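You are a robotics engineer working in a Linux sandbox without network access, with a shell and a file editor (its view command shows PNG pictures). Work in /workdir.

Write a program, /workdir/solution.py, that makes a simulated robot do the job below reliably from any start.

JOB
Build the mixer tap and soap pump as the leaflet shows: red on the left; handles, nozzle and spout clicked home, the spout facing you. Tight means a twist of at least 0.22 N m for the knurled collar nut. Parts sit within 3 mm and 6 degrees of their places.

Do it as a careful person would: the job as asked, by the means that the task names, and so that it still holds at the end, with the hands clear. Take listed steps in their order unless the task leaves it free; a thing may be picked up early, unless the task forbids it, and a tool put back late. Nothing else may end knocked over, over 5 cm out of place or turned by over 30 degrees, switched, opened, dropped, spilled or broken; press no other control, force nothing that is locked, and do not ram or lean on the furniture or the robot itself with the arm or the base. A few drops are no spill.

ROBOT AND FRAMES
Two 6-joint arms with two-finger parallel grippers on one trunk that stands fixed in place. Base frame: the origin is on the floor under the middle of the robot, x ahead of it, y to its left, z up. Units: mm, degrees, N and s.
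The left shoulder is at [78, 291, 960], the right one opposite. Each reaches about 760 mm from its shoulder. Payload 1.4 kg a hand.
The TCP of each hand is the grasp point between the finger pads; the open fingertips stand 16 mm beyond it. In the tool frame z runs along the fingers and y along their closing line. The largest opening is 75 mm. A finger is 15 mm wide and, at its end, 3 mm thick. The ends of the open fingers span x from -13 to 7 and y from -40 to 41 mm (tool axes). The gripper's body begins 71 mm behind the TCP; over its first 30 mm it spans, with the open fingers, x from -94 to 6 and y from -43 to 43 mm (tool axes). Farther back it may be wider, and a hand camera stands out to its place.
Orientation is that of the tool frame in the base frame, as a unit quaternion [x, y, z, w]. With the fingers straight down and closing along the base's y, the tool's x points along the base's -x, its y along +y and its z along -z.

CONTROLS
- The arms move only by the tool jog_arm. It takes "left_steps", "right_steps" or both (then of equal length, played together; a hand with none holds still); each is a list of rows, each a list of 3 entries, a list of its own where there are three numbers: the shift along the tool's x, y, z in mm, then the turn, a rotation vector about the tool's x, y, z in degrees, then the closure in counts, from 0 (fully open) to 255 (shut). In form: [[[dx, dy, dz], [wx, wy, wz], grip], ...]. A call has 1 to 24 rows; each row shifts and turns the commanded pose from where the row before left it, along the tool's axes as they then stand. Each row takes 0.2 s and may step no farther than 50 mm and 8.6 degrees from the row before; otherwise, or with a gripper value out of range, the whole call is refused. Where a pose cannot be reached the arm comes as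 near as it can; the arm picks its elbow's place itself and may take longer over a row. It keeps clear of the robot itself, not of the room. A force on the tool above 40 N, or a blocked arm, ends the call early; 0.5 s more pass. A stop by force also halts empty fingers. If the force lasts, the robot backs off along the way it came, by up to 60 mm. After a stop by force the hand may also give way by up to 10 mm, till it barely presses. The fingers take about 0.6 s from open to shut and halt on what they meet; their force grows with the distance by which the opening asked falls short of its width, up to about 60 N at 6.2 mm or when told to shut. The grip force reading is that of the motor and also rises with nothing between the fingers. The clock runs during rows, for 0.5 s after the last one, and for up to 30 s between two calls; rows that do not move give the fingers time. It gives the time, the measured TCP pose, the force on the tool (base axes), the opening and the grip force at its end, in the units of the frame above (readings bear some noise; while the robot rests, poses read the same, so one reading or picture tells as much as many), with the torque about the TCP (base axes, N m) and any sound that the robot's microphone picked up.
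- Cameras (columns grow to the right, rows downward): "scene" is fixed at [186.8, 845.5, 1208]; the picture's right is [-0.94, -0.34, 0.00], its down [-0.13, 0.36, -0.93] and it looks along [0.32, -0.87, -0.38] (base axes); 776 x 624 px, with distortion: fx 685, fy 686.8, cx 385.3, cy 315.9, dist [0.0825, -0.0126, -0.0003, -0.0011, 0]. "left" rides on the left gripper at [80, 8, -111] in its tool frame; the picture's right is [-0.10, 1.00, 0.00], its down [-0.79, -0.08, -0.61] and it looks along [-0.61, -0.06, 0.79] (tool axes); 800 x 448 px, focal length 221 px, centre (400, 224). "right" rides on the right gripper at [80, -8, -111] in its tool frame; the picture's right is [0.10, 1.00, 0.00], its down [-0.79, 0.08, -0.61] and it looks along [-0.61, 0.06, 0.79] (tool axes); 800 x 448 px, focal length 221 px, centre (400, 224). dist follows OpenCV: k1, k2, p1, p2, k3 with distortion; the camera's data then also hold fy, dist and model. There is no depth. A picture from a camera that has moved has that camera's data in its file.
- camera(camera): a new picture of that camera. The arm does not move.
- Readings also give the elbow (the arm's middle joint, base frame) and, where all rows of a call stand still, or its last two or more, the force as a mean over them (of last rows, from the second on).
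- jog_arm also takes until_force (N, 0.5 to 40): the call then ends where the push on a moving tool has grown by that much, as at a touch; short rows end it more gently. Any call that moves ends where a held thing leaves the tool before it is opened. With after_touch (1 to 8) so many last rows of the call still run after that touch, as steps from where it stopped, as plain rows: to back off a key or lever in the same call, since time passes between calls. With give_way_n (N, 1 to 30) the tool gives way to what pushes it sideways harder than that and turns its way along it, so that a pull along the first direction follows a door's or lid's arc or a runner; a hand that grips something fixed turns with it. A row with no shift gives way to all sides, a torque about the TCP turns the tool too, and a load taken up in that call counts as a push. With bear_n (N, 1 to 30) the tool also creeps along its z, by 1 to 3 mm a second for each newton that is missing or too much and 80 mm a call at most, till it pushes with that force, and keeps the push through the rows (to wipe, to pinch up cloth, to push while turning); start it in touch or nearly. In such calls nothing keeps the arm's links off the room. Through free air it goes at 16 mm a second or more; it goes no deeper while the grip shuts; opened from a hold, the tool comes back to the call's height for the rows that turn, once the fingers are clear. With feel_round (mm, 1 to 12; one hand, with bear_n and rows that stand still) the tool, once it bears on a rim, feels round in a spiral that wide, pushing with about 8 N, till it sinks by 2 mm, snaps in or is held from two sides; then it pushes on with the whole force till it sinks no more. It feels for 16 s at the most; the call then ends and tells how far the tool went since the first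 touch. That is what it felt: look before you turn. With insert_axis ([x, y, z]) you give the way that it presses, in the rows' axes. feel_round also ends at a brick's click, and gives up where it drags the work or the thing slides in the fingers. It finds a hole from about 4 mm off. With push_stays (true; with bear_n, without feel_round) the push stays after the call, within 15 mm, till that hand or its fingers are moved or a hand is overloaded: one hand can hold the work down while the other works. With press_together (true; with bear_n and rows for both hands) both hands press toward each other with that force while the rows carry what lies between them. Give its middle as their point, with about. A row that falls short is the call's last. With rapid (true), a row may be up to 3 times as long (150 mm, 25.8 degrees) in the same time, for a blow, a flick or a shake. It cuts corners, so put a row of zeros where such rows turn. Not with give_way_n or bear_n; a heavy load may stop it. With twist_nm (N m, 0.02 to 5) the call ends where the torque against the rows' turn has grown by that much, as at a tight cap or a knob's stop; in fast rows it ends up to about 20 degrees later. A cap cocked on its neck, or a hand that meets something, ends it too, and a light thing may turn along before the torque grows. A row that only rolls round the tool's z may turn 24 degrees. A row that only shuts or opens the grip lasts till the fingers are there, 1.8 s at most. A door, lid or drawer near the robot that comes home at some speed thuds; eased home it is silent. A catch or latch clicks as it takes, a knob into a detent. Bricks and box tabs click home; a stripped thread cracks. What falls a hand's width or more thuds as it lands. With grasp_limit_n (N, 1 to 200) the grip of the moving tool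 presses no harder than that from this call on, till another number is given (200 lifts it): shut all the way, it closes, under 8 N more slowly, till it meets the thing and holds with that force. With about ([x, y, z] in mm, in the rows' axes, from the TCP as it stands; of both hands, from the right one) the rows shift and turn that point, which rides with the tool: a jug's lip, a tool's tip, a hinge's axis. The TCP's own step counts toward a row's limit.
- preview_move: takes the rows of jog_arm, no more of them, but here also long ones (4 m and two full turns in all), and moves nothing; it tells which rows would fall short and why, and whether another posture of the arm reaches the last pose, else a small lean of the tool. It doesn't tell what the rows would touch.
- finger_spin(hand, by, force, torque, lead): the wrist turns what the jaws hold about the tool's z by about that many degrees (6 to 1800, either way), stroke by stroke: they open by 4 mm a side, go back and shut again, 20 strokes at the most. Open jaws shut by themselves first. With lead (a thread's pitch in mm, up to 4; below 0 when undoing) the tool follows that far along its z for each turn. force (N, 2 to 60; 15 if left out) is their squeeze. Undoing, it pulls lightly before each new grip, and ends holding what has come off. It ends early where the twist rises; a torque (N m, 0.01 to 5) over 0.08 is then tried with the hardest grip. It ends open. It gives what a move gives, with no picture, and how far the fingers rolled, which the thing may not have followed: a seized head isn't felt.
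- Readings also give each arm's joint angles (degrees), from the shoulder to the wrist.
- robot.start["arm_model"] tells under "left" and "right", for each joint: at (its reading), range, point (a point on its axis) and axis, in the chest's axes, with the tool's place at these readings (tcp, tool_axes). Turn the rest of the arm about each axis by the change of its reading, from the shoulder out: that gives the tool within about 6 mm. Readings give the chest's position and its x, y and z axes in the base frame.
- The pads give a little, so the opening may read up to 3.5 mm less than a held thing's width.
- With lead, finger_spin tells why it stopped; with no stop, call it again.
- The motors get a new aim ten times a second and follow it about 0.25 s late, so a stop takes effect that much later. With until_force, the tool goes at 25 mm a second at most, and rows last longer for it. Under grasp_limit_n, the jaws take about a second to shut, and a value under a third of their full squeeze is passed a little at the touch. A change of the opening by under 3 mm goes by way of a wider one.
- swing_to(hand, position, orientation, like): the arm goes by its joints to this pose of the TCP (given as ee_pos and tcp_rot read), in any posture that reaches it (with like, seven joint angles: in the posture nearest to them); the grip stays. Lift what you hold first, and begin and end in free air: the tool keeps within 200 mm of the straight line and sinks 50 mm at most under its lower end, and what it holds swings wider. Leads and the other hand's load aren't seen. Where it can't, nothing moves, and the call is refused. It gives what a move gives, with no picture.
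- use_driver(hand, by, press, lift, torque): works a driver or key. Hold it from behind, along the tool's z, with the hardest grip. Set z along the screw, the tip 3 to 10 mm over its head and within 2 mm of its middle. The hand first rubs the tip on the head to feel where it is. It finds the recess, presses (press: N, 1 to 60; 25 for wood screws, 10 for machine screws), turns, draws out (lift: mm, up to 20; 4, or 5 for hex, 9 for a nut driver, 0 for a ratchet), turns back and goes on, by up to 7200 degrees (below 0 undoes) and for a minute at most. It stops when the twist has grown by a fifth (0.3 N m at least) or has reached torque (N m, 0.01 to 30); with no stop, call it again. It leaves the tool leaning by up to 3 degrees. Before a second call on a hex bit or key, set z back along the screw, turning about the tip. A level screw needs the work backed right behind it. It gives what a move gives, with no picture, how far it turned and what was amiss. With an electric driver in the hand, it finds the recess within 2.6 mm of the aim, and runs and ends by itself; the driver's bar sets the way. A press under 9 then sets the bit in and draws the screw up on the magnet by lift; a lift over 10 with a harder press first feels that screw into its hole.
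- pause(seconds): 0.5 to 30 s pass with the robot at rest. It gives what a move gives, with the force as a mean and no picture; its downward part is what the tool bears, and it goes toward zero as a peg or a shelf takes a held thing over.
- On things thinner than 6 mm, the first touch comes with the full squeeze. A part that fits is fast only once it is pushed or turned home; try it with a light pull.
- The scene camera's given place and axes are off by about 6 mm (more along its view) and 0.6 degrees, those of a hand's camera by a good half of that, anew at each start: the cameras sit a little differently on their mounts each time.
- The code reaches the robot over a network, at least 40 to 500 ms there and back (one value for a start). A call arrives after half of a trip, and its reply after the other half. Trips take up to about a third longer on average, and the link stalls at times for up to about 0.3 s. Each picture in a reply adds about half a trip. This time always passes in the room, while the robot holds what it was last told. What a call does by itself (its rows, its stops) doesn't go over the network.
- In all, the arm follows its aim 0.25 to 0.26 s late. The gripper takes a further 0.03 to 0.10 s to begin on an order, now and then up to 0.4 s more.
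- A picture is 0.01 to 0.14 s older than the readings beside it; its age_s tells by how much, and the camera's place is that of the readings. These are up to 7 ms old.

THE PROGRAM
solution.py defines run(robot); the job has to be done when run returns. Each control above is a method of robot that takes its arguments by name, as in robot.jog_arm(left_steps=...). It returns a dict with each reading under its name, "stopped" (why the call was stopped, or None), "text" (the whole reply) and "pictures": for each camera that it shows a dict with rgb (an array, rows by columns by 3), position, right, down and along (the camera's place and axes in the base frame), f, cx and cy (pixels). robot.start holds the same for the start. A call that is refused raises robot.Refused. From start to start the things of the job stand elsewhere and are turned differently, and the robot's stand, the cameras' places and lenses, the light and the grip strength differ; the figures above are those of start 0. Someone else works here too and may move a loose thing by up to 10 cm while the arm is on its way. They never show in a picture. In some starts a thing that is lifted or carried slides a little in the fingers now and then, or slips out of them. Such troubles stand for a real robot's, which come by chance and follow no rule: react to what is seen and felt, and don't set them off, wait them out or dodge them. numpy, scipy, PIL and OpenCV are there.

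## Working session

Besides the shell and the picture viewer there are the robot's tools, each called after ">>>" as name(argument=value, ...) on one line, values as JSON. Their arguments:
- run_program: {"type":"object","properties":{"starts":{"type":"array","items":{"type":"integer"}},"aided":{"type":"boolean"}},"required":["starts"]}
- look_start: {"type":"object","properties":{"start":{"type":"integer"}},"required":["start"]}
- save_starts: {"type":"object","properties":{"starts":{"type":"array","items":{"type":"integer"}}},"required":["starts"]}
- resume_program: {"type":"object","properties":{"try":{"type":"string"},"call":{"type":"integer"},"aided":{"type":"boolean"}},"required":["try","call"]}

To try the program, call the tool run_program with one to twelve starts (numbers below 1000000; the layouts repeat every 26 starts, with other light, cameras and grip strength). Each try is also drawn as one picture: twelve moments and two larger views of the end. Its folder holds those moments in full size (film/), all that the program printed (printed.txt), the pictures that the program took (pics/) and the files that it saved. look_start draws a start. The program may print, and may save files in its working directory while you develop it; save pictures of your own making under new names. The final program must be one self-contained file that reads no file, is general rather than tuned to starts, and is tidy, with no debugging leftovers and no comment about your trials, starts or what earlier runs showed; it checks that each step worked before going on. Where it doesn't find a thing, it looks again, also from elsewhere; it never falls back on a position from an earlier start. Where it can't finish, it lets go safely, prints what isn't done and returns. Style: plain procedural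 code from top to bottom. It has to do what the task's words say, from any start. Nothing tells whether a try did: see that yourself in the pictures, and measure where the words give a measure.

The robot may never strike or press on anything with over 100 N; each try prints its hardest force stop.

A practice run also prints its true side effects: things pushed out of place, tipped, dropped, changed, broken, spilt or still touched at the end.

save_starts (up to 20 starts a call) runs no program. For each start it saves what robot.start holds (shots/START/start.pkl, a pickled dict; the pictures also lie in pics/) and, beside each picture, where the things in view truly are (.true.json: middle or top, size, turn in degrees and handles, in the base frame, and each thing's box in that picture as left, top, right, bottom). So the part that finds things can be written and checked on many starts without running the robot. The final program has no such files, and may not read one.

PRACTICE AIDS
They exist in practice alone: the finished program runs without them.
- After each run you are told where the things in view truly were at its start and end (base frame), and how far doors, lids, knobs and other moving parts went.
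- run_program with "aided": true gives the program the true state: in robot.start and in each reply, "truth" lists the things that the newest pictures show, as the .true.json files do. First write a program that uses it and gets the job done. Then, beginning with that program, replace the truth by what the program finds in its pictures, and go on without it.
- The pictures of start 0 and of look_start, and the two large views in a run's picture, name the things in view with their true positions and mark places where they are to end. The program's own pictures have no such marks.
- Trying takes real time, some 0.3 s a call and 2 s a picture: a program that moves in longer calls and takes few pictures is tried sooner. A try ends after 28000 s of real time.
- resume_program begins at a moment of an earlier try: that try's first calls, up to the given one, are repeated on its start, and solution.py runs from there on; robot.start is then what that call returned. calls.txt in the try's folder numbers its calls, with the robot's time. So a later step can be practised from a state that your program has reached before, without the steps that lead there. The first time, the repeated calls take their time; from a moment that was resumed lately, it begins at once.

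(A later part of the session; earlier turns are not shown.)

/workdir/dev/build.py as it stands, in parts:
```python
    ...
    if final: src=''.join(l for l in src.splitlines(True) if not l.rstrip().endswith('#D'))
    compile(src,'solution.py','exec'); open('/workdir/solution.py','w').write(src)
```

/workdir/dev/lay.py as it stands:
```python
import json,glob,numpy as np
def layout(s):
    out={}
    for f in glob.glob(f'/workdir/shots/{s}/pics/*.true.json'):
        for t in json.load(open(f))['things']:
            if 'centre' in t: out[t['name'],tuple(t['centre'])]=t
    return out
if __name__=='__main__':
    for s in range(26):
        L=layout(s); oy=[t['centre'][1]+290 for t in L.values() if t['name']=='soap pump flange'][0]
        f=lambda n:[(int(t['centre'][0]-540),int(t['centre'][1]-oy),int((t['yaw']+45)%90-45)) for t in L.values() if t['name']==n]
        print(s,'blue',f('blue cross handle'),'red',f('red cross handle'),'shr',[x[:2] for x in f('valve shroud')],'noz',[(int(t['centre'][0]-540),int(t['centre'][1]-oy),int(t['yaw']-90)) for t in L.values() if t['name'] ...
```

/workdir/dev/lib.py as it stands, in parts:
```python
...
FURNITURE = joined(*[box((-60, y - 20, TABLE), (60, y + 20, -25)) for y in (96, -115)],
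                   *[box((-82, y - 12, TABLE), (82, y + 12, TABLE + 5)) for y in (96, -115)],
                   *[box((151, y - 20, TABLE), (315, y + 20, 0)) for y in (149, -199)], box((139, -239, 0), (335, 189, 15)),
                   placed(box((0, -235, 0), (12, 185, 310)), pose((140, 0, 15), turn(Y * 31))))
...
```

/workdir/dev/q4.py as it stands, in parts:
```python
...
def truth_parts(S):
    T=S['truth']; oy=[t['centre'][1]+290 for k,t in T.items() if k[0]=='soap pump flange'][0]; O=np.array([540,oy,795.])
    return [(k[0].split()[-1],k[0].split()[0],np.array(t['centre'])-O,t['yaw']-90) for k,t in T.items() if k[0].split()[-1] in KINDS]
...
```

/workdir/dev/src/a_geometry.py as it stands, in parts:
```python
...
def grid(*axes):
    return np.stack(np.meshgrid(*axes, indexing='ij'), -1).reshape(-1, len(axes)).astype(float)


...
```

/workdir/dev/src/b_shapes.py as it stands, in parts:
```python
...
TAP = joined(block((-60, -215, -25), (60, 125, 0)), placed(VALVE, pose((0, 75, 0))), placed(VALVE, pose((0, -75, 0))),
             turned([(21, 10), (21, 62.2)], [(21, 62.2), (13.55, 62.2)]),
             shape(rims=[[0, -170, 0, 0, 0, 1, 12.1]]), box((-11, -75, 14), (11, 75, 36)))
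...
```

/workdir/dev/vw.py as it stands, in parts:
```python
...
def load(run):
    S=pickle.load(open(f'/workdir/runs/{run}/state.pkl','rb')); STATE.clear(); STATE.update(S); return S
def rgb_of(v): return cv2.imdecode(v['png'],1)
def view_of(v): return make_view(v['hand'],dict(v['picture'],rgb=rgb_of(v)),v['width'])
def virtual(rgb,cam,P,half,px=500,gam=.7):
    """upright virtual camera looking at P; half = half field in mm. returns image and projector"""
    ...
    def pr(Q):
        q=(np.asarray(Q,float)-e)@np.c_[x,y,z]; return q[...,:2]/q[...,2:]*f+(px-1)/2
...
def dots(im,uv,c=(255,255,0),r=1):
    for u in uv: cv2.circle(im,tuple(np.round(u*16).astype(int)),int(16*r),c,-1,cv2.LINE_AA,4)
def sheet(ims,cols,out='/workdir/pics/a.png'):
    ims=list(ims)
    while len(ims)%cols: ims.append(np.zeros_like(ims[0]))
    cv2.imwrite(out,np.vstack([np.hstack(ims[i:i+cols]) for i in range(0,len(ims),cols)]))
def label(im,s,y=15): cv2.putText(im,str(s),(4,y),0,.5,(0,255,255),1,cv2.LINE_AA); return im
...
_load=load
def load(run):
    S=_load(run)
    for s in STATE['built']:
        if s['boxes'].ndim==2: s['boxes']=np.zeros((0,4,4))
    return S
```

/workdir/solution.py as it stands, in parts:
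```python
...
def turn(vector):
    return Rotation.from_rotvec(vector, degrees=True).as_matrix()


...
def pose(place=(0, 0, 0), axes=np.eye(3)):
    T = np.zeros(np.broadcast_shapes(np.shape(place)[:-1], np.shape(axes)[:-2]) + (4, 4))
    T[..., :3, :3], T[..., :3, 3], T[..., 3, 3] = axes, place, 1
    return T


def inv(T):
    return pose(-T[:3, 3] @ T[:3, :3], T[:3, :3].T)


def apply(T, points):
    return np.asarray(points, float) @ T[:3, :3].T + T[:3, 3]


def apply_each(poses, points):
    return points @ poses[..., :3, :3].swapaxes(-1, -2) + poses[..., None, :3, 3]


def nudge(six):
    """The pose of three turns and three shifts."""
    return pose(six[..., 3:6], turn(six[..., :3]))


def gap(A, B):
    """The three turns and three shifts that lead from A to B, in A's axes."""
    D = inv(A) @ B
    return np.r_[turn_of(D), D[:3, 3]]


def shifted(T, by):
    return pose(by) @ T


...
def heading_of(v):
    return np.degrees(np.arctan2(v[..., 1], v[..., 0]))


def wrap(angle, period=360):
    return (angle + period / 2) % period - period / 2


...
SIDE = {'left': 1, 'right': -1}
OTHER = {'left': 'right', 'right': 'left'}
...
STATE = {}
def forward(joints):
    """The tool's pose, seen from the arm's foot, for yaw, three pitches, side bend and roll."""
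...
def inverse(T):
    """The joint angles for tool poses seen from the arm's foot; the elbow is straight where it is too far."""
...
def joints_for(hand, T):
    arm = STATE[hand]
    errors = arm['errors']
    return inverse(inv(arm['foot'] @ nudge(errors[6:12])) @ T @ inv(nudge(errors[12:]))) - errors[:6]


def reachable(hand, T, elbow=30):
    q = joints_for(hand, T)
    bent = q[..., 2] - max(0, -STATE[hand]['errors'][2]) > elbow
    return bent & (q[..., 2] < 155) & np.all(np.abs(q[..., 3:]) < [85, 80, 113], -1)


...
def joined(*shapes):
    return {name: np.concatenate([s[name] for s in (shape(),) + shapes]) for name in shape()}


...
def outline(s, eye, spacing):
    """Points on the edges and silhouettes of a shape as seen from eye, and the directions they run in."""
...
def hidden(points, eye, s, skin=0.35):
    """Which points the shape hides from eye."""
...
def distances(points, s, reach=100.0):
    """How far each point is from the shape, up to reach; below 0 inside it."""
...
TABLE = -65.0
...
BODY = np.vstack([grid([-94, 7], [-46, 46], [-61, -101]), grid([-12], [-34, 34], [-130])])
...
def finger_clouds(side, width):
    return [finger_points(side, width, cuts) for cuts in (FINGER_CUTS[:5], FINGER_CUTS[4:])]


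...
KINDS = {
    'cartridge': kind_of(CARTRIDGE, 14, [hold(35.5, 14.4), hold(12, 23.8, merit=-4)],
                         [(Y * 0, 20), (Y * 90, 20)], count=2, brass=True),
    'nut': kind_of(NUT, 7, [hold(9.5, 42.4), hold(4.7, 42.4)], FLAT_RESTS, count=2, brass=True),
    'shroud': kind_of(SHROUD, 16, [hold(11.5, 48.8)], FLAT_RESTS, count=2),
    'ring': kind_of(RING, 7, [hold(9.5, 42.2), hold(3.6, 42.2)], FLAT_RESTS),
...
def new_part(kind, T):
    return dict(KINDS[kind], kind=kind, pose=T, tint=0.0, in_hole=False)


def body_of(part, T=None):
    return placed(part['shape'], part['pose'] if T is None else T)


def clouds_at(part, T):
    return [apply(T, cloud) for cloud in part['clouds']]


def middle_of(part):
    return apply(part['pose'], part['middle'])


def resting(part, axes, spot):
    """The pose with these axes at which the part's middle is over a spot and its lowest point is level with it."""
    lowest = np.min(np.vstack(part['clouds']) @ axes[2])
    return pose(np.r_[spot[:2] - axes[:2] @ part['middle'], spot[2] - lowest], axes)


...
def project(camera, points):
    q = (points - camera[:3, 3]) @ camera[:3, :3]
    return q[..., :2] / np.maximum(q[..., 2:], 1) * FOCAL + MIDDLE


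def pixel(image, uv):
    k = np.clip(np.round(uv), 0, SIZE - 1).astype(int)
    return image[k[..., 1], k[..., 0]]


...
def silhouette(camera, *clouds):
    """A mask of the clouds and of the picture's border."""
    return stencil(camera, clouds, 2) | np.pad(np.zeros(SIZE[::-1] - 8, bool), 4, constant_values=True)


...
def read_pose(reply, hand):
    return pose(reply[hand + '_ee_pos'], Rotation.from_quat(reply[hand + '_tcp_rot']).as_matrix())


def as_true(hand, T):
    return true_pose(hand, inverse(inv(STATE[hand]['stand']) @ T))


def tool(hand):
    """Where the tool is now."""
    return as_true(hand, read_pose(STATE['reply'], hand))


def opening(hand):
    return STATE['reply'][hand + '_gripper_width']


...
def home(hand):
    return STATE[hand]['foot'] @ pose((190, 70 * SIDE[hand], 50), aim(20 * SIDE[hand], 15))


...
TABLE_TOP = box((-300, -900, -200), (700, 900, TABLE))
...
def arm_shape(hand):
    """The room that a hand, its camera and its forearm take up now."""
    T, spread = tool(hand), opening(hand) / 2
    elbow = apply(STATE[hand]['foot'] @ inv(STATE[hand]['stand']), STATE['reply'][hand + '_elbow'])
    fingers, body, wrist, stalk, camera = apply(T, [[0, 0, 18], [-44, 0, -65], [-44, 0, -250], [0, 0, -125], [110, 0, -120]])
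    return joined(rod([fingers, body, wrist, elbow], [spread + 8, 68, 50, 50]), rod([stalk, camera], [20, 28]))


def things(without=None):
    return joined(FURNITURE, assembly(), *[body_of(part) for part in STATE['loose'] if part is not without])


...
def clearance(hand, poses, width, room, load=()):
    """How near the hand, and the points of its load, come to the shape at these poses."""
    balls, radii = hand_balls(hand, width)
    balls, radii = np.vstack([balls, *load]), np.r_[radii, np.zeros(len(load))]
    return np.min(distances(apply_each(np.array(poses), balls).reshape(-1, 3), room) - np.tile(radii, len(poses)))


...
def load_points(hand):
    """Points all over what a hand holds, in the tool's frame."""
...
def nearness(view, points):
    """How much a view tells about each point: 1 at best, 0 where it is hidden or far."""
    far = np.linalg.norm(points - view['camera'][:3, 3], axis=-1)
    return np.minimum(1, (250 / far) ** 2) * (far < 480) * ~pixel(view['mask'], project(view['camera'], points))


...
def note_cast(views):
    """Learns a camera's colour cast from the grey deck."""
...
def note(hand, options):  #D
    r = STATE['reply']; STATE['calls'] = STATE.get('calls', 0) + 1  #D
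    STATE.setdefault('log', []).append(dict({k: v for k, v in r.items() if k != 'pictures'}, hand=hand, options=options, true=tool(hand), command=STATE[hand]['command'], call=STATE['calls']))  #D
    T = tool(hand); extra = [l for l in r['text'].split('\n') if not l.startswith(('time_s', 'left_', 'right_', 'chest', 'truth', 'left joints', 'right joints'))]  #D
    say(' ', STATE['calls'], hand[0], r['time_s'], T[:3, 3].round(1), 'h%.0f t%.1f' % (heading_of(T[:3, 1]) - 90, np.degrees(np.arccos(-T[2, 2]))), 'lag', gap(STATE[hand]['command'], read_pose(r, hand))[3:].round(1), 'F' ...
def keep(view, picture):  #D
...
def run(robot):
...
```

```bash
cd /workdir/dev; cat > mock.py <<'E'
"""Offline mock: perfect robot and perfect vision; checks planning, clearances and run time."""
import sys,time,pickle,importlib.util,os,io,contextlib,traceback
import numpy as np
from lay import layout
spec=importlib.util.spec_from_file_location('sol','/workdir/solution.py'); M=importlib.util.module_from_spec(spec); spec.loader.exec_module(M)
globals().update({k:v for k,v in vars(M).items() if not k.startswith('__')})
REF=pickle.load(open('/workdir/runs/023_start7/state.pkl','rb'))
BLUE={5:(99,108,10),8:(86,49,20)}
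class Refused(Exception): pass
class Robot:
    Refused=Refused
    def __init__(s,n):
        s.start=pickle.load(open(f'/workdir/shots/{n}/start.pkl','rb')); s.t=0; s.cmd={h:read_pose(s.start,h) for h in SIDE}; s.w={h:75. for h in SIDE}; s.thing={h:None for h in SIDE}; s.worst=[]; s.calls=0; s.cpu=time.process_time(); s.longest=0
    def reply(s):
        r=dict(stopped=None,text='',time_s=round(s.t,1))
        for h in SIDE:
            T=s.cmd[h]; q=inverse(inv(STATE[h]['stand'])@T); A=turn(Z*q[0])
            r.update({h+'_ee_pos':T[:3,3],h+'_tcp_rot':Rotation.from_matrix(T[:3,:3]).as_quat(),h+'_force':[0,0,0],h+'_moment':[0,0,0],h+'_gripper_width':s.w[h],h+'_finger_force':0,
              h+'_elbow':apply(STATE[h]['stand'],A@(X*20+turn(Y*q[1])@Z*264))})
        return r
    def jog_arm(s,left_steps=None,right_steps=None,**o):
        h='left' if left_steps else 'right'; rows=left_steps or right_steps; assert 1<=len(rows)<=24
        dt=time.process_time()-s.cpu; s.longest=max(s.longest,dt); s.t+=min(30,dt); poses=[]
        for d,w,g in rows:
            assert np.linalg.norm(d)<=50 and np.linalg.norm(w)<=8.6 and 0<=g<=255
            s.cmd[h]=s.cmd[h]@nudge(np.r_[w,d]); poses.append(as_true(h,s.cmd[h]))
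        s.w[h]=max(75*(1-g/255),(s.thing[h] or 0)-1.5)
        if g<255: s.thing[h]=None if STATE[h]['load'] is None and not s.keep else s.thing[h]
        s.t+=0.2*len(rows)+0.5+0.3; s.calls+=1
        STATE['reply']=s.reply()
        P=np.array(poses); q=joints_for(h,P)
        if not reachable(h,P,24).all(): s.worst.append((STATE.get('tag'),'REACH',s.who(),q[np.argmin(reachable(h,P,24))].round()))
        room=joined(TABLE_TOP,things(s.skip),arm_shape(OTHER[h]))
        c=clearance(h,poses,s.w[h],room)
        if c<1.5: s.worst.append((STATE.get('tag'),'CLEAR',s.who(),round(c,1)))
        if STATE[h]['load'] is not None and s.who() in('travel',):
            c=distances(apply_each(P,load_points(h)).reshape(-1,3),room).min()
            if c<3: s.worst.append((STATE.get('tag'),'LOAD',s.who(),round(c,1)))
        s.cpu=time.process_time()
        return STATE['reply']
    keep=False; skip=None
    def who(s):
        return [f.name for f in traceback.extract_stack() if f.filename.endswith('solution.py') and f.name not in('jog','move','settle')][-1]
def world(n):
    L=layout(n); O=np.array([540,15,795.]); out=[]
    for k,t in L.items():
        if k[0]=='soap pump flange': O[1]=t['centre'][1]+290
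    for k,t in L.items():
        kind=k[0].split()[-1]
        if kind not in KINDS or KINDS[kind]['berth']: continue
        c=np.array(t['centre'])-O; c[2]=TABLE; yaw=t['yaw']-90
        if kind=='nozzle': c=c-turn(Z*yaw)@X*21.5
        out.append(dict(new_part(kind,pose(c,turn(Z*yaw))),tint={'red':.3,'blue':-.3}.get(k[0].split()[0],0)))
    R=pose((-100,-290,TABLE)); out.append(new_part('rack',R))
    for k in('flange','pump','spout'): out.append(dict(new_part(k,R@pose(KINDS[k]['berth'],turn(Z*-40))),in_hole=True))
    if not any(p['kind']=='handle' and p['tint']<0 for p in out):
        x,y,a=BLUE.get(n,(60,190,10)); out.append(dict(new_part('handle',pose((x,y,TABLE),turn(Z*a))),tint=-.3))
    if sum(p['kind']=='shroud' for p in out)<2: out.append(new_part('shroud',pose((-180,60,TABLE))))
    return out
LOG=[]
def install(n,tumble=None,seed=0):
    R=Robot(n); rng=np.random.default_rng(seed+n); pending=[]
    def say(*a,**k): LOG.append(' '.join(map(str,a)))
    M.say=say; M.note=M.keep=M.mark=lambda *a,**k:None; M.dump=lambda *a:None
    def bearings():
        for h in SIDE:
            STATE[h].update({k:REF[h][k] for k in('errors','mount','foot')})
            if n in(11,12): STATE[h]['foot']=shifted(STATE[h]['foot'],Y*100)
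            STATE[h]['command']=R.cmd[h]=STATE[h]['stand']@forward(joints_for(h,home(h)))
        STATE['reply']=R.reply(); STATE['loose']=world(n); R.t=150
        for p in STATE['loose']:
            if tumble and p['kind']!='rack' and tumble(p):
                for _ in range(500):
                    rests=[a for a,_ in p['rests'] if a[2,2]<.999]
                    T=resting(p,turn(Z*rng.uniform(0,360))@rests[rng.integers(len(rests))],np.r_[rng.uniform(-215,60),rng.uniform(-380,300),TABLE])
                    pts=np.vstack(clouds_at(p,T))
                    if distances(pts,things(p)).min()>8 and pts[:,0].min()>-245 and not hidden(pts,Z*1e5,things(p)).any(): break
                p.update(pose=T,in_hole=False)
    M.get_bearings=bearings
    def look(h): R.t+=.6; return dict(hand=h,camera=tool(h)@STATE[h]['mount'])
    M.look=look
    def locate(view,part,span):
        h=view['hand']; m=middle_of(part); own=silhouette(STATE[h]['mount'],BODY,*finger_clouds(1,opening(h)),*finger_clouds(-1,opening(h)))
        pts=outline(body_of(part),view['camera'][:3,3],3)[0]; pts=pts[~hidden(pts,view['camera'][:3,3],body_of(part))]
        f=np.mean(~pixel(own,project(view['camera'],pts))&~hidden(pts,view['camera'][:3,3],things(part)))
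        if f<.4: R.worst.append((STATE['tag'],'SIGHT',span,round(f,2)))
        return part['pose']
    M.locate=locate
    def search(kinds,views=(),tumbled=True,seat=None):
        for p in pending[:]: STATE['loose'].append(p); pending.remove(p); R.t+=15
    M.search=search
    _grasp,_set,_tight,_lower,_rel,_app=M.grasp,M.set_down,M.tighten,M.lower,M.release,M.approach
    def approach(h,part,grip): R.skip=part; _app(h,part,grip)
    def grasp(h,part): R.thing[h]=part['hold']['width']; R.keep=True; _grasp(h,part); R.keep=False
    def set_down(h,part,place):
        _set(h,part,place)
        if place[2,2]<=.999:
            up=place[2,:3]; axes=max([a for a,_ in part['rests']],key=lambda a:a[2]@up if part['period']==360 else -abs(np.arccos(np.clip(a[2,2],-1,1))-np.arccos(np.clip(up[2],-1,1)))+(.6*(a[2,2]>.999) if part['kind']=='handle' else 0))
            best=min(range(0,360,3),key=lambda y:np.linalg.norm(gap(pose(axes=turn(Z*y)@axes),pose(axes=place[:3,:3]))[:3]) if part['period']==360 else -(turn(Z*y)@axes)[:,2]@place[:3,2])
            pending.append(dict(part,pose=resting(part,turn(Z*best)@axes,np.r_[apply(place,part['middle'])[:2],TABLE])))
    def tighten(seat):
        h='left' if seat[1]>0 else 'right'; R.thing[h]=42.4; R.keep=True; R.n=0
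        try: return _tight(seat)
        finally: R.keep=False; R.thing[h]=None
    def lower(h,depth,limit,step=6):
        if limit==3: depth=5
        left=_lower(h,depth,limit,step)
        if limit==20: STATE['sounds'].append('snap')
        return left
    M.approach,M.grasp,M.set_down,M.tighten,M.lower=approach,grasp,set_down,tighten,lower
    M.twist=lambda h,a:.6
    def measure_held(h,part,trust):
        R.t+=1.5; T=tool(h)@part['held']; o=OTHER[h]; cam=tool(o)@STATE[o]['mount']
        return T
    M.measure_held=measure_held; M.seen_at=lambda *a:(0,1)
    return R
if __name__=='__main__':
    mode=sys.argv[1]; verbose='v' in sys.argv
    for n in [int(a) for a in sys.argv[2:] if a!='v']:
        LOG.clear(); t0=time.process_time()
        R=install(n,None if mode=='plain' else (lambda p:p['kind'] in mode.split(',') or mode=='all' and p['kind'] not in('spout',)))
        out=io.StringIO()
        try:
            with contextlib.redirect_stdout(out): M.run(R)
        except Exception: traceback.print_exc()
        print('=====',n,out.getvalue().strip(),'robot time',round(R.t),'calls',R.calls,'cpu',round(time.process_time()-t0),'longest',round(R.longest,1))
        for l in LOG:
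            if verbose or l.startswith(('MISHAP','FAILED')) or l.startswith('PLAN') and ' False ' in l: print('  ',l)
        seen={}
        for w in R.worst: seen.setdefault(w[:3],[]).append(w[3])
        for k,v in seen.items(): print('   !',*k,len(v),v[0] if k[1]=='REACH' else min(v))
        sys.stdout.flush(); spec.loader.exec_module(M); globals().update({k:v for k,v in vars(M).items() if not k.startswith('__')})
E
time python3 mock.py plain 7 v 2>&1 | cut -c1-200 | grep -v travel | tail -120
```

```text
===== 7 The mixer tap and the soap pump are built. robot time 1304 calls 446 cpu 67 longest 1.8
   STEP soap pump flange
   PLAN soap pump flange right True [-170. -290.  -57.] -> [   0.  -170.   -22.6] hold 0 tilt 30 headings [10, 20] lean 0
      watch 0.92 [-119.01   -0.03  124.33]
      miss [ 0. -0.  0.  0. -0.  7.]
      miss [-0.  0. -0. -0. -0.  0.]
      BASE -22.9 []
   STEP spout bush
   PLAN spout bush right True [-130. -373.  -65.] -> [ 0.   0.  36.2] hold 0 tilt 30 headings [-3, 30] lean 0
      watch 1.0 [-120.09  188.5   148.82]
      miss [ 0. -0.  0.  0. -0.  7.]
      miss [-0.  0. -0. -0.  0.  0.]
      BASE 35.9 []
   STEP red cartridge
   PLAN red cartridge left True [-144.  194.  -65.] -> [ 0. 75. 36.] hold 0 tilt 30 headings [-18, -20] lean 0
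      watch 1.0 [ -85.53 -131.49  148.02]
      miss [ 0.  0. -0. -0.  0.  7.]
      miss [ 0. -0.  0.  0.  0.  0.]
      BASE 35.7 []
   STEP blue cartridge
   PLAN blue cartridge right True [-200.  119.  -65.] -> [  0. -75.  36.] hold 0 tilt 30 headings [59, 30] lean 0
      watch 1.0 [-120.09  113.5   148.02]
      miss [0. 0. 0. 0. 0. 7.]
      miss [-0. -0. -0. -0.  0.  0.]
      BASE 35.7 []
   STEP left collar nut
   PLAN left collar nut left True [-114.  266.  -65.] -> [ 0. 75. 57.] hold 0 tilt 30 headings [-3, -20] lean 0
      watch 0.92 [-128.19 -108.08  173.62]
      miss [-0.  0. -0. -0.  0.  7.]
      miss [ 0. -0.  0.  0. -0.  0.]
      BASE 56.7 []
      TWIST 14 0.6
   STEP right collar nut
   PLAN right collar nut right True [-130.  128.  -65.] -> [  0. -75.  57.] hold 0 tilt 30 headings [48, 30] lean 0
      watch 1.0 [-120.09  113.5   173.62]
      miss [0. 0. 0. 0. 0. 7.]
      miss [-0. -0. -0.  0. -0. -0.]
      BASE 56.7 []
      TWIST 14 0.6
   STEP trim ring
   PLAN trim ring right True [-112. -440.  -65.] -> [ 0.   0.  62.2] hold 0 tilt 30 headings [-14, 30] lean 0
      watch 1.0 [-120.09  188.5   157.82]
      miss [-0.  0. -0.  0.  0.  7.]
      miss [-0.  0. -0. -0.  0.  0.]
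      BASE 62.2 []
   STEP left shroud
   PLAN left shroud left True [ 31. 322. -65.] -> [ 0. 75. 50.] hold 0 tilt 30 headings [6, -20] lean 0
      watch 0.92 [-128.19 -108.08  173.62]
      miss [-0.  0. -0.  0.  0.  7.]
      miss [ 0. -0. -0.  0. -0.  0.]
      BASE 49.7 []
   STEP right shroud
   PLAN right shroud left True [-50. 161. -65.] -> [  0. -75.  50.] hold 0 tilt 40 headings [-41, -40] lean 0
      watch 1.19 [ -92.73 -235.61  161.26]
      miss [ 0.  0. -0.  0.  0.  7.]
      miss [ 0. -0. -0.  0. -0.  0.]
      BASE 49.7 []
   STEP soap pump
   PLAN soap pump right True [-100. -290.  -57.] -> [   0.  -170.   -30.6] hold 0 tilt 30 headings [10, 20] lean 0
      watch 0.87 [-119.01   -0.03  145.73]
      miss [ 0.  0. -0.  0. -0.  7.]
      miss [ 0.  0. -0.  0.  0.  0.]
      BASE -30.9 []
   STEP soap nozzle
   PLAN soap nozzle right False [  28.51 -413.91  -65.  ] -> [-153.    0.  -65.] hold 0 tilt 30 headings [-25, 90] lean 0
   PLAN soap nozzle right True [-153.   -0.  -65.] -> [   0.  -170.    37.5] hold 0 tilt 30 headings [-60, 30] lean 0
      watch 1.0 [-120.09   18.5   135.02]
      miss [-0. -0. -0. -0.  0.  7.]
      miss [-0. -0. -0. -0. -0.  0.]
      BASE 33.2 ['snap']
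   STEP red handle
   PLAN red handle left True [136. 312. -65.] -> [ 0. 75. 76.] hold 0 tilt 40 headings [-37, 0] lean 0
      watch 0.86 [ -57.85 -140.88  173.62]
      miss [ 0.  0. -0. -0. -0.  7.]
      miss [-0.  0.  0. -0. -0.  0.]
      BASE 71.7 ['snap']
   STEP blue handle
   PLAN blue handle left True [ 48. 197. -65.] -> [  0. -75.  76.] hold 0 tilt 45 headings [-39, 0] lean 0
      watch 1.04 [ -48.   -254.14  161.26]
      miss [ 0.  0. -0.  0. -0.  7.]
      miss [-0.  0. -0. -0. -0.  0.]
      BASE 71.7 ['snap']
   STEP spout
   PLAN spout right False [ -26. -290.  -59.] -> [ -26. -290.  -59.] hold 0 tilt 40 headings [-40, 20] lean 0
   PLAN spout right True [ -26. -290.  -59.] -> [ 0.   0.  33.5] hold 0 tilt 60 headings [-70, 90] lean 0
      watch 0.81 [-275.54  -12.03  178.91]
      miss [-0. -0.  0.  0.  0.  7.]
      miss [ 0. -0. -0.  0.  0.  0.]
      BASE 29.2 ['snap']
   ! soap nozzle CLEAR approach 1 -0.2
real	0m54.560s
user	1m6.560s
sys	0m2.074s
```

```bash
cd /workdir/dev; export OMP_NUM_THREADS=1 OPENBLAS_NUM_THREADS=1; cp /workdir/solution.py sol_mock.py; sed -i "s#spec_from_file_location('sol','/workdir/solution.py')#spec_from_file_location('sol','/workdir/dev/solution.py')#" mock.py; mv sol_mock.py solution.py; (python3 mock.py plain 0 1 2 5 8 11 12 18 25 22 16 10 > m1.txt 2>&1 &) 
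cat > q7.py <<'E'
import sys,time
from vw import *
import vw,lib
from q4 import truth_parts
for run in sys.argv[1:]:
    S=vw._load(run); STATE['loose']=[]; STATE['built']=[]; STATE['hint']=np.zeros(3); tp=truth_parts(S)
    t0=time.time(); V={h:[view_of(v) for v in S['views'] if v['tag']=='cal' and v['hand']==h] for h in SIDE}
    for h in SIDE: note_cast(V[h]); print(h,'cast',STATE[h]['cast'],len(V[h]))
    pool=[view_of(v) for v in S['views'] if v['tag']=='survey']
    def look_at(point,views=()):
        left=[v for v in pool if not any(v is w for w in views)]
        return max(left,key=lambda v:nearness(v,point)) if left else None
    lib.look_at=look_at
    views=search(['rack'],V['left'][1:]+V['right'][1:],tumbled=False); print('t',time.time()-t0)
    search(list(KINDS),views,tumbled=False); print('t',time.time()-t0)
    for p in STATE['loose']:
        c=p['pose'][:3,3]+(p['pose'][:3,0]*21.5 if p['kind']=='nozzle' else 0)
        t=min([t for t in tp if t[0]==p['kind']] or [(0,0,np.zeros(3),0)],key=lambda t:np.linalg.norm((t[2]-c)[:2]))
        print(p['kind'],t[1],(c-t[2])[:2].round(1),round(wrap(heading_of(p['pose'][:3,0])-t[3],p['period'])) if p['period']>10 else '',round(p['tint'],2))
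E
timeout 550 python3 q7.py 021_start7 2>&1 | cut -c1-200
```

```text
left cast [ 0.06 -0.07] 8
right cast [ 0.07 -0.08] 8
   hunch 2846 [-101.25 -289.82  -45.01] rack/0 0.90
FOUND rack [-101.24 -289.82  -65.01] tilt 0 yaw -0 score 0.90 tint 0.00
t 20.77165651321411
   hunch 172 [-201.77  119.24  -51.  ] cartridge/0 0.91 nut/0 0.37 bush/0 0.22
   hunch 139 [-144.18  197.21  -51.  ] cartridge/0 0.76 nut/0 0.43 nozzle/0 0.13
   hunch 293 [-131.57  127.57  -58.  ] nut/0 1.16 ring/0 0.31 cartridge/0 0.29
   hunch 297 [-115.24  266.89  -58.  ] nut/0 1.18 ring/0 0.33 cartridge/0 0.28
   hunch 130 [-130.87 -372.88  -43.  ] bush/0 0.76 ring/0 0.61 nozzle/0 0.56
   hunch 380 [-51.6  161.57 -49.  ] shroud/0 0.82 ring/0 0.58 flange/0 0.39
   hunch 377 [ 29.67 322.81 -49.  ] shroud/0 0.71 ring/0 0.53 nozzle/0 0.42
   hunch 363 [ 48.63 197.69 -48.  ] handle/0 0.83 nozzle/0 0.54 ring/0 0.33
   hunch 377 [136.54 313.22 -48.  ] handle/0 0.69 nozzle/0 0.37 ring/0 0.33
   hunch 65 [150.83 158.8  -52.  ] nozzle/0 0.43 ring/0 0.42 flange/0 0.36
   berth flange 0.81 -0.042994457373319056
   berth pump 0.82 -0.042994457373319056
   berth spout 0.56 -44.04299446616689
FOUND nut [-115.24  266.89  -65.  ] tilt 0 yaw -0 score 1.18 tint 0.00
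FOUND nut [-131.57  127.57  -65.  ] tilt 0 yaw 0 score 1.16 tint 0.00
FOUND cartridge [-201.77  119.24  -65.  ] tilt 0 yaw 0 score 0.91 tint -0.44
FOUND handle [ 48.63 197.69 -65.  ] tilt 0 yaw 51 score 0.83 tint -0.36
FOUND pump [-101.25 -289.82  -57.01] tilt 0 yaw -0 score 0.82 tint 0.00
FOUND shroud [-51.6  161.57 -65.  ] tilt 0 yaw -0 score 0.82 tint 0.00
FOUND flange [-171.25 -289.77  -57.01] tilt 0 yaw -0 score 0.81 tint 0.00
FOUND bush [-130.87 -372.88  -65.  ] tilt 0 yaw 0 score 0.76 tint 0.00
FOUND cartridge [-144.18  197.21  -65.  ] tilt 0 yaw -0 score 0.76 tint 0.14
FOUND shroud [ 29.67 322.81 -65.  ] tilt 0 yaw 0 score 0.71 tint 0.00
FOUND handle [136.54 313.22 -65.  ] tilt 0 yaw 53 score 0.69 tint 0.07
   hunch 65 [150.83 158.8  -52.  ] nozzle/0 0.43 ring/0 0.42 bush/0 0.33
   berth spout 0.56 -44.04299446616689
LOOK ['ring', 'nozzle', 'spout'] [ -27.25 -289.88   37.99]
   hunch 241 [-111.54 -443.43  -58.  ] ring/0 0.81 shroud/0 0.72 bush/0 0.50
   hunch 241 [  28.62 -417.21  -52.  ] nozzle/0 0.78 bush/0 0.41 ring/0 0.38
   hunch 65 [150.83 158.8  -52.  ] nozzle/0 0.43 ring/0 0.42 bush/0 0.33
   berth spout 0.47 -48.042994465355456
FOUND ring [-111.54 -443.43  -65.  ] tilt 0 yaw -0 score 0.81 tint 0.00
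FOUND nozzle [  28.62 -417.21  -65.  ] tilt 0 yaw -24 score 0.78 tint 0.00
   berth spout 0.47 -48.042994465355456
LOOK ['spout'] [ -27.25 -289.88   37.99]
   berth spout 0.47 -48.042994465355456
FOUND spout [ -27.25 -289.88  -59.01] tilt 0 yaw -48 score 0.47 tint 0.00
t 45.95045828819275
rack 0 [-101.2 -289.8] 0 0.0
nut knurled [-1.2  0.9]  0.0
nut knurled [-1.6 -0.4]  0.0
cartridge blue [-1.8  0.2]  -0.44
handle blue [0.6 0.7] 0 -0.36
pump soap [-1.2  0.2]  0.0
shroud valve [-1.6  0.6]  0.0
flange soap [-1.2  0.2]  0.0
bush spout [-0.9  0.1]  0.0
cartridge red [-0.2  3.2]  0.14
shroud valve [-1.3  0.8]  0.0
handle red [0.5 1.2] 0 0.07
ring spout [ 0.5 -3.4]  0.0
nozzle soap [ 0.3 -2.8] 1 0.0
spout swivel [-46.2  38.1] -8 0.0
```

```bash
cd /workdir/dev; sleep 240; cat m1.txt | cut -c1-220
```

```text
===== 0 Stopped: a handle was not found. Not done: blue handle, spout robot time 1137 calls 385 cpu 40 longest 1.1
   PLAN soap nozzle right False [ -72.29 -420.01  -65.  ] -> [-153.    0.  -65.] hold 0 tilt 30 headings [-18, 80] lean 0
   MISHAP the handle cannot be gripped where it lies None
   MISHAP a handle was not found None
   MISHAP a handle was not found None
   FAILED a handle was not found
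===== 1 The mixer tap and the soap pump are built. robot time 1321 calls 459 cpu 59 longest 2.0
   PLAN soap nozzle right False [   7.44 -458.29  -65.  ] -> [-153.    0.  -65.] hold 0 tilt 30 headings [-23, 50] lean 0
   PLAN blue handle left False [ 84. 159. -65.] -> [-195.  -50.  -65.] hold 2 tilt 30 headings [-36, -60] lean 0
   PLAN spout right False [ -26. -290.  -59.] -> [ -26. -290.  -59.] hold 0 tilt 40 headings [-40, 20] lean 0
===== 2 Stopped: a handle was not found. Not done: blue handle, spout robot time 1142 calls 384 cpu 49 longest 1.7
   PLAN soap nozzle right False [ -48.17 -405.27  -65.  ] -> [-153.    0.  -65.] hold 0 tilt 30 headings [-20, 80] lean 0
   MISHAP the handle cannot be gripped where it lies None
   MISHAP a handle was not found None
   MISHAP a handle was not found None
   FAILED a handle was not found
===== 5 Stopped: a handle was not found. Not done: blue handle, spout robot time 1165 calls 400 cpu 40 longest 1.7
   PLAN soap nozzle right False [ -18.34 -428.38  -65.  ] -> [-153.    0.  -65.] hold 0 tilt 30 headings [-17, 80] lean 0
   PLAN red handle left False [169. 267. -65.] -> [-195.  -50.  -65.] hold 2 tilt 40 headings [28, -60] lean 0
   MISHAP the handle cannot be gripped where it lies None
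   MISHAP a handle was not found None
   MISHAP a handle was not found None
   FAILED a handle was not found
===== 8 Stopped: a handle was not found. Not done: blue handle, spout robot time 1170 calls 401 cpu 45 longest 1.2
   PLAN soap nozzle right False [ -10.56 -430.71  -65.  ] -> [-153.    0.  -65.] hold 0 tilt 30 headings [-17, 90] lean 0
   PLAN red handle left False [155. 249. -65.] -> [-195.  -50.  -65.] hold 2 tilt 35 headings [21, -60] lean 0
   MISHAP the handle cannot be gripped where it lies None
   MISHAP a handle was not found None
   MISHAP a handle was not found None
   FAILED a handle was not found
===== 11 Stopped: the left arm was stopped on its way. Not done: left collar nut, right collar nut, trim ring, left shroud, right shroud, soap pump, soap nozzle, red handle, blue handle, spout robot time 425 calls 109 cp
   FAILED the left arm was stopped on its way
   ! left collar nut REACH travel 1 [-35.  68.  14.  80.  19.  48.]
===== 12 Stopped: the left arm was stopped on its way. Not done: left collar nut, right collar nut, trim ring, left shroud, right shroud, soap pump, soap nozzle, red handle, blue handle, spout robot time 420 calls 108 cp
   FAILED the left arm was stopped on its way
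   ! left collar nut REACH travel 1 [-35.  68.  14.  80.  19.  48.]
```

```bash
cd /workdir/dev; export OMP_NUM_THREADS=1 OPENBLAS_NUM_THREADS=1; cat m1.txt | tail -22 | cut -c1-200; cat > q8.py <<'E'
import sys
from vw import *
import vw
from q4 import truth_parts
import glob,os
for d in sorted(glob.glob('/workdir/runs/02[123]_*')):
    S=pickle.load(open(d+'/state.pkl','rb'))
    print(os.path.basename(d),[(t[1],t[2][:2],round(t[3])) for t in truth_parts(S) if t[0]=='handle'])
E
python3 q8.py
```

```text
   PLAN red handle left False [169. 267. -65.] -> [-195.  -50.  -65.] hold 2 tilt 40 headings [28, -60] lean 0
   MISHAP the handle cannot be gripped where it lies None
   MISHAP a handle was not found None
   MISHAP a handle was not found None
   FAILED a handle was not found
===== 8 Stopped: a handle was not found. Not done: blue handle, spout robot time 1170 calls 401 cpu 45 longest 1.2
   PLAN soap nozzle right False [ -10.56 -430.71  -65.  ] -> [-153.    0.  -65.] hold 0 tilt 30 headings [-17, 90] lean 0
   PLAN red handle left False [155. 249. -65.] -> [-195.  -50.  -65.] hold 2 tilt 35 headings [21, -60] lean 0
   MISHAP the handle cannot be gripped where it lies None
   MISHAP a handle was not found None
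   MISHAP a handle was not found None
   FAILED a handle was not found
===== 11 Stopped: the left arm was stopped on its way. Not done: left collar nut, right collar nut, trim ring, left shroud, right shroud, soap pump, soap nozzle, red handle, blue handle, spout robot t
   FAILED the left arm was stopped on its way
   ! left collar nut REACH travel 1 [-35.  68.  14.  80.  19.  48.]
===== 12 Stopped: the left arm was stopped on its way. Not done: left collar nut, right collar nut, trim ring, left shroud, right shroud, soap pump, soap nozzle, red handle, blue handle, spout robot t
   FAILED the left arm was stopped on its way
   ! left collar nut REACH travel 1 [-35.  68.  14.  80.  19.  48.]
===== 18 The mixer tap and the soap pump are built. robot time 1322 calls 461 cpu 55 longest 1.8
   PLAN soap nozzle right False [  59.5 -406.   -65. ] -> [-195.  -50.  -65.] hold 0 tilt 45 headings [50, 20] lean 0
   PLAN blue handle left False [106. 143. -65.] -> [-153.    0.  -65.] hold 2 tilt 30 headings [-23, -30] lean 0
   PLAN spout right False [ -26. -290.  -59.] -> [ -26. -290.  -59.] hold 0 tilt 40 headings [-40, 20] lean 0
021_start10 [('red', array([ 35., 299.]), -165), ('blue', array([ 73., 191.]), -109)]
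021_start11 [('red', array([105., 313.]), -138), ('blue', array([ 94., 180.]), -133)]
021_start12 [('red', array([127., 309.]), -115), ('blue', array([ 62., 193.]), -148)]
021_start13 [('red', array([ 59., 312.]), -156), ('blue', array([ 42., 175.]), -107)]
021_start2 [('red', array([ 59., 291.]), -168), ('blue', array([101.,  89.]), -123)]
021_start4 [('red', array([147., 303.]), -165), ('blue', array([ 62., 176.]), -157)]
021_start5 [('red', array([169., 267.]), -152), ('blue', array([ 99., 108.]), -135)]
021_start6 [('red', array([118., 320.]), -162), ('blue', array([ 76., 212.]), -145)]
021_start7 [('red', array([136., 312.]), -127), ('blue', array([ 48., 197.]), -129)]
021_start8 [('red', array([155., 249.]), -159), ('blue', array([86., 49.]), -156)]
022_start10 [('red', array([ 35., 299.]), -165), ('blue', array([ 73., 191.]), -109)]
022_start2 [('red', array([ 59., 291.]), -168), ('blue', array([101.,  89.]), -123)]
022_start4 [('red', array([147., 303.]), -165), ('blue', array([ 62., 176.]), -157)]
022_start6 [('red', array([118., 320.]), -162), ('blue', array([ 76., 212.]), -145)]
022_start7 [('red', array([136., 312.]), -127), ('blue', array([ 48., 197.]), -129)]
023_start10 [('red', array([ 35., 299.]), -165), ('blue', array([ 73., 191.]), -109)]
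023_start7 [('red', array([136., 312.]), -127), ('blue', array([ 48., 197.]), -129)]
```

```bash
cd /workdir/dev; cat v5.py q1.py; ls /workdir/runs/021_start8 /workdir/runs/021_start8/film; python3 - <<'E'
import pickle
S=pickle.load(open('/workdir/runs/021_start8/state.pkl','rb'))
print([(v['call'],v['tag'],v['hand'][0],v['camera'][:3,3].round()) for v in S['views'][:26]])
E
```

```text
from vw import *
import sys
# v5.py run:call ...  full pictures with the assembly outline
ims=[]
for a in sys.argv[1:]:
    run,cs=a.split(':'); S=load(run)
    for v in S['views']:
        if str(v['call']) in cs.split(','):
            im=(255*(rgb_of(v)/255.)**.75).astype(np.uint8)[...,::-1].copy()
            ims.append(label(im,f"{run} {v['call']} {v['hand']}"))
sheet(ims,min(2,len(ims)))
import sys
from vw import *
S=load(sys.argv[1]); tag=sys.argv[2]
vs=[v for v in S['views'] if v['tag']==tag]
print([(v['call'],v['hand']) for v in vs])
sheet([label(rgb_of(v)[::-1,::-1,::-1].copy(),v['call']) for v in vs[:8]],2)
/workdir/runs/021_start8:
calls.txt
film
film.png
log.txt
mark_calibrated.pkl
mark_flange.pkl
mark_flange_done.pkl
mark_pump.pkl
mark_pump_done.pkl
pics
printed.txt
solution.py
state.pkl

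/workdir/runs/021_start8/film:
00_0s.png
01_22s.png
02_43s.png
03_58s.png
04_84s.png
05_106s.png
06_130s.png
07_156s.png
08_186s.png
09_208s.png
10_254s.png
11_284s.png
[(4, 'cal', 'l', array([ 287.,  138., 1095.])), (6, 'cal', 'l', array([-192.,  110.,  216.])), (8, 'cal', 'l', array([-171.,  -28.,  184.])), (10, 'cal', 'l', array([-75., 259., 217.])), (12, 'cal', 'l', array([-224.,   85.,  235.])), (14, 'cal', 'l', array([-207.,  308.,  191.])), (16, 'cal', 'l', array([-85., 371., 221.])), (18, 'cal', 'l', array([-146.,  136.,  175.])), (21, 'survey', 'l', array([-234.,  210.,  234.])), (23, 'survey', 'l', array([-120.,  259.,  185.])), (25, 'survey', 'l', array([-245.,   -5.,  234.])), (27, 'survey', 'l', array([-100.,  423.,  186.])), (30, 'cal', 'r', array([ 286., -138., 1097.])), (32, 'cal', 'r', array([-193., -111.,  214.])), (34, 'cal', 'r', array([-170.,   27.,  184.])), (36, 'cal', 'r', array([ -75., -260.,  216.])), (38, 'cal', 'r', array([-224.,  -85.,  235.])), (40, 'cal', 'r', array([-205., -308.,  189.])), (42, 'cal', 'r', array([ -88., -372.,  221.])), (44, 'cal', 'r', array([-144., -137.,  175.])), (47, 'survey', 'r', array([-230., -338.,  261.])), (49, 'survey', 'r', array([-167., -418.,  192.])), (51, 'survey', 'r', array([-250.,  -88.,  231.])), (53, 'survey', 'r', array([-222., -490.,  222.])), (57, 'flange', 'r', array([-217., -306.,  137.])), (60, 'flange', 'r', array([-291., -323.,   77.]))]
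```

```bash
cd /workdir/dev; python3 - <<'E'
from vw import *
import vw
ims=[]
for run,P in (('021_start8',(86,49,-50)),('021_start2',(101,89,-50)),('021_start5',(99,108,-50))):
    S=vw._load(run); STATE['loose']=[];STATE['built']=[]
    for v in S['views']:
        if v['call'] in (16,27,10):
            w=view_of(v); im,pr=virtual(rgb_of(v),w['camera'],np.array(P,float),130,px=460)
            for T in joined(FURNITURE,TAP)['boxes']:
                c=apply(T,grid(*[[-1,1]]*3)*T[3,:3])
                for i in range(8):
                    for j in range(i):
                        if bin(i^j).count('1')==1:
                            pts=np.linspace(c[i],c[j],40); dots(im,pr(pts)[np.abs(pr(pts)).max(1)<2000],r=.6)
            ims.append(label(im,f"{run} {v['call']}"))
sheet(ims,3)
E
```

```text
(no output)
```

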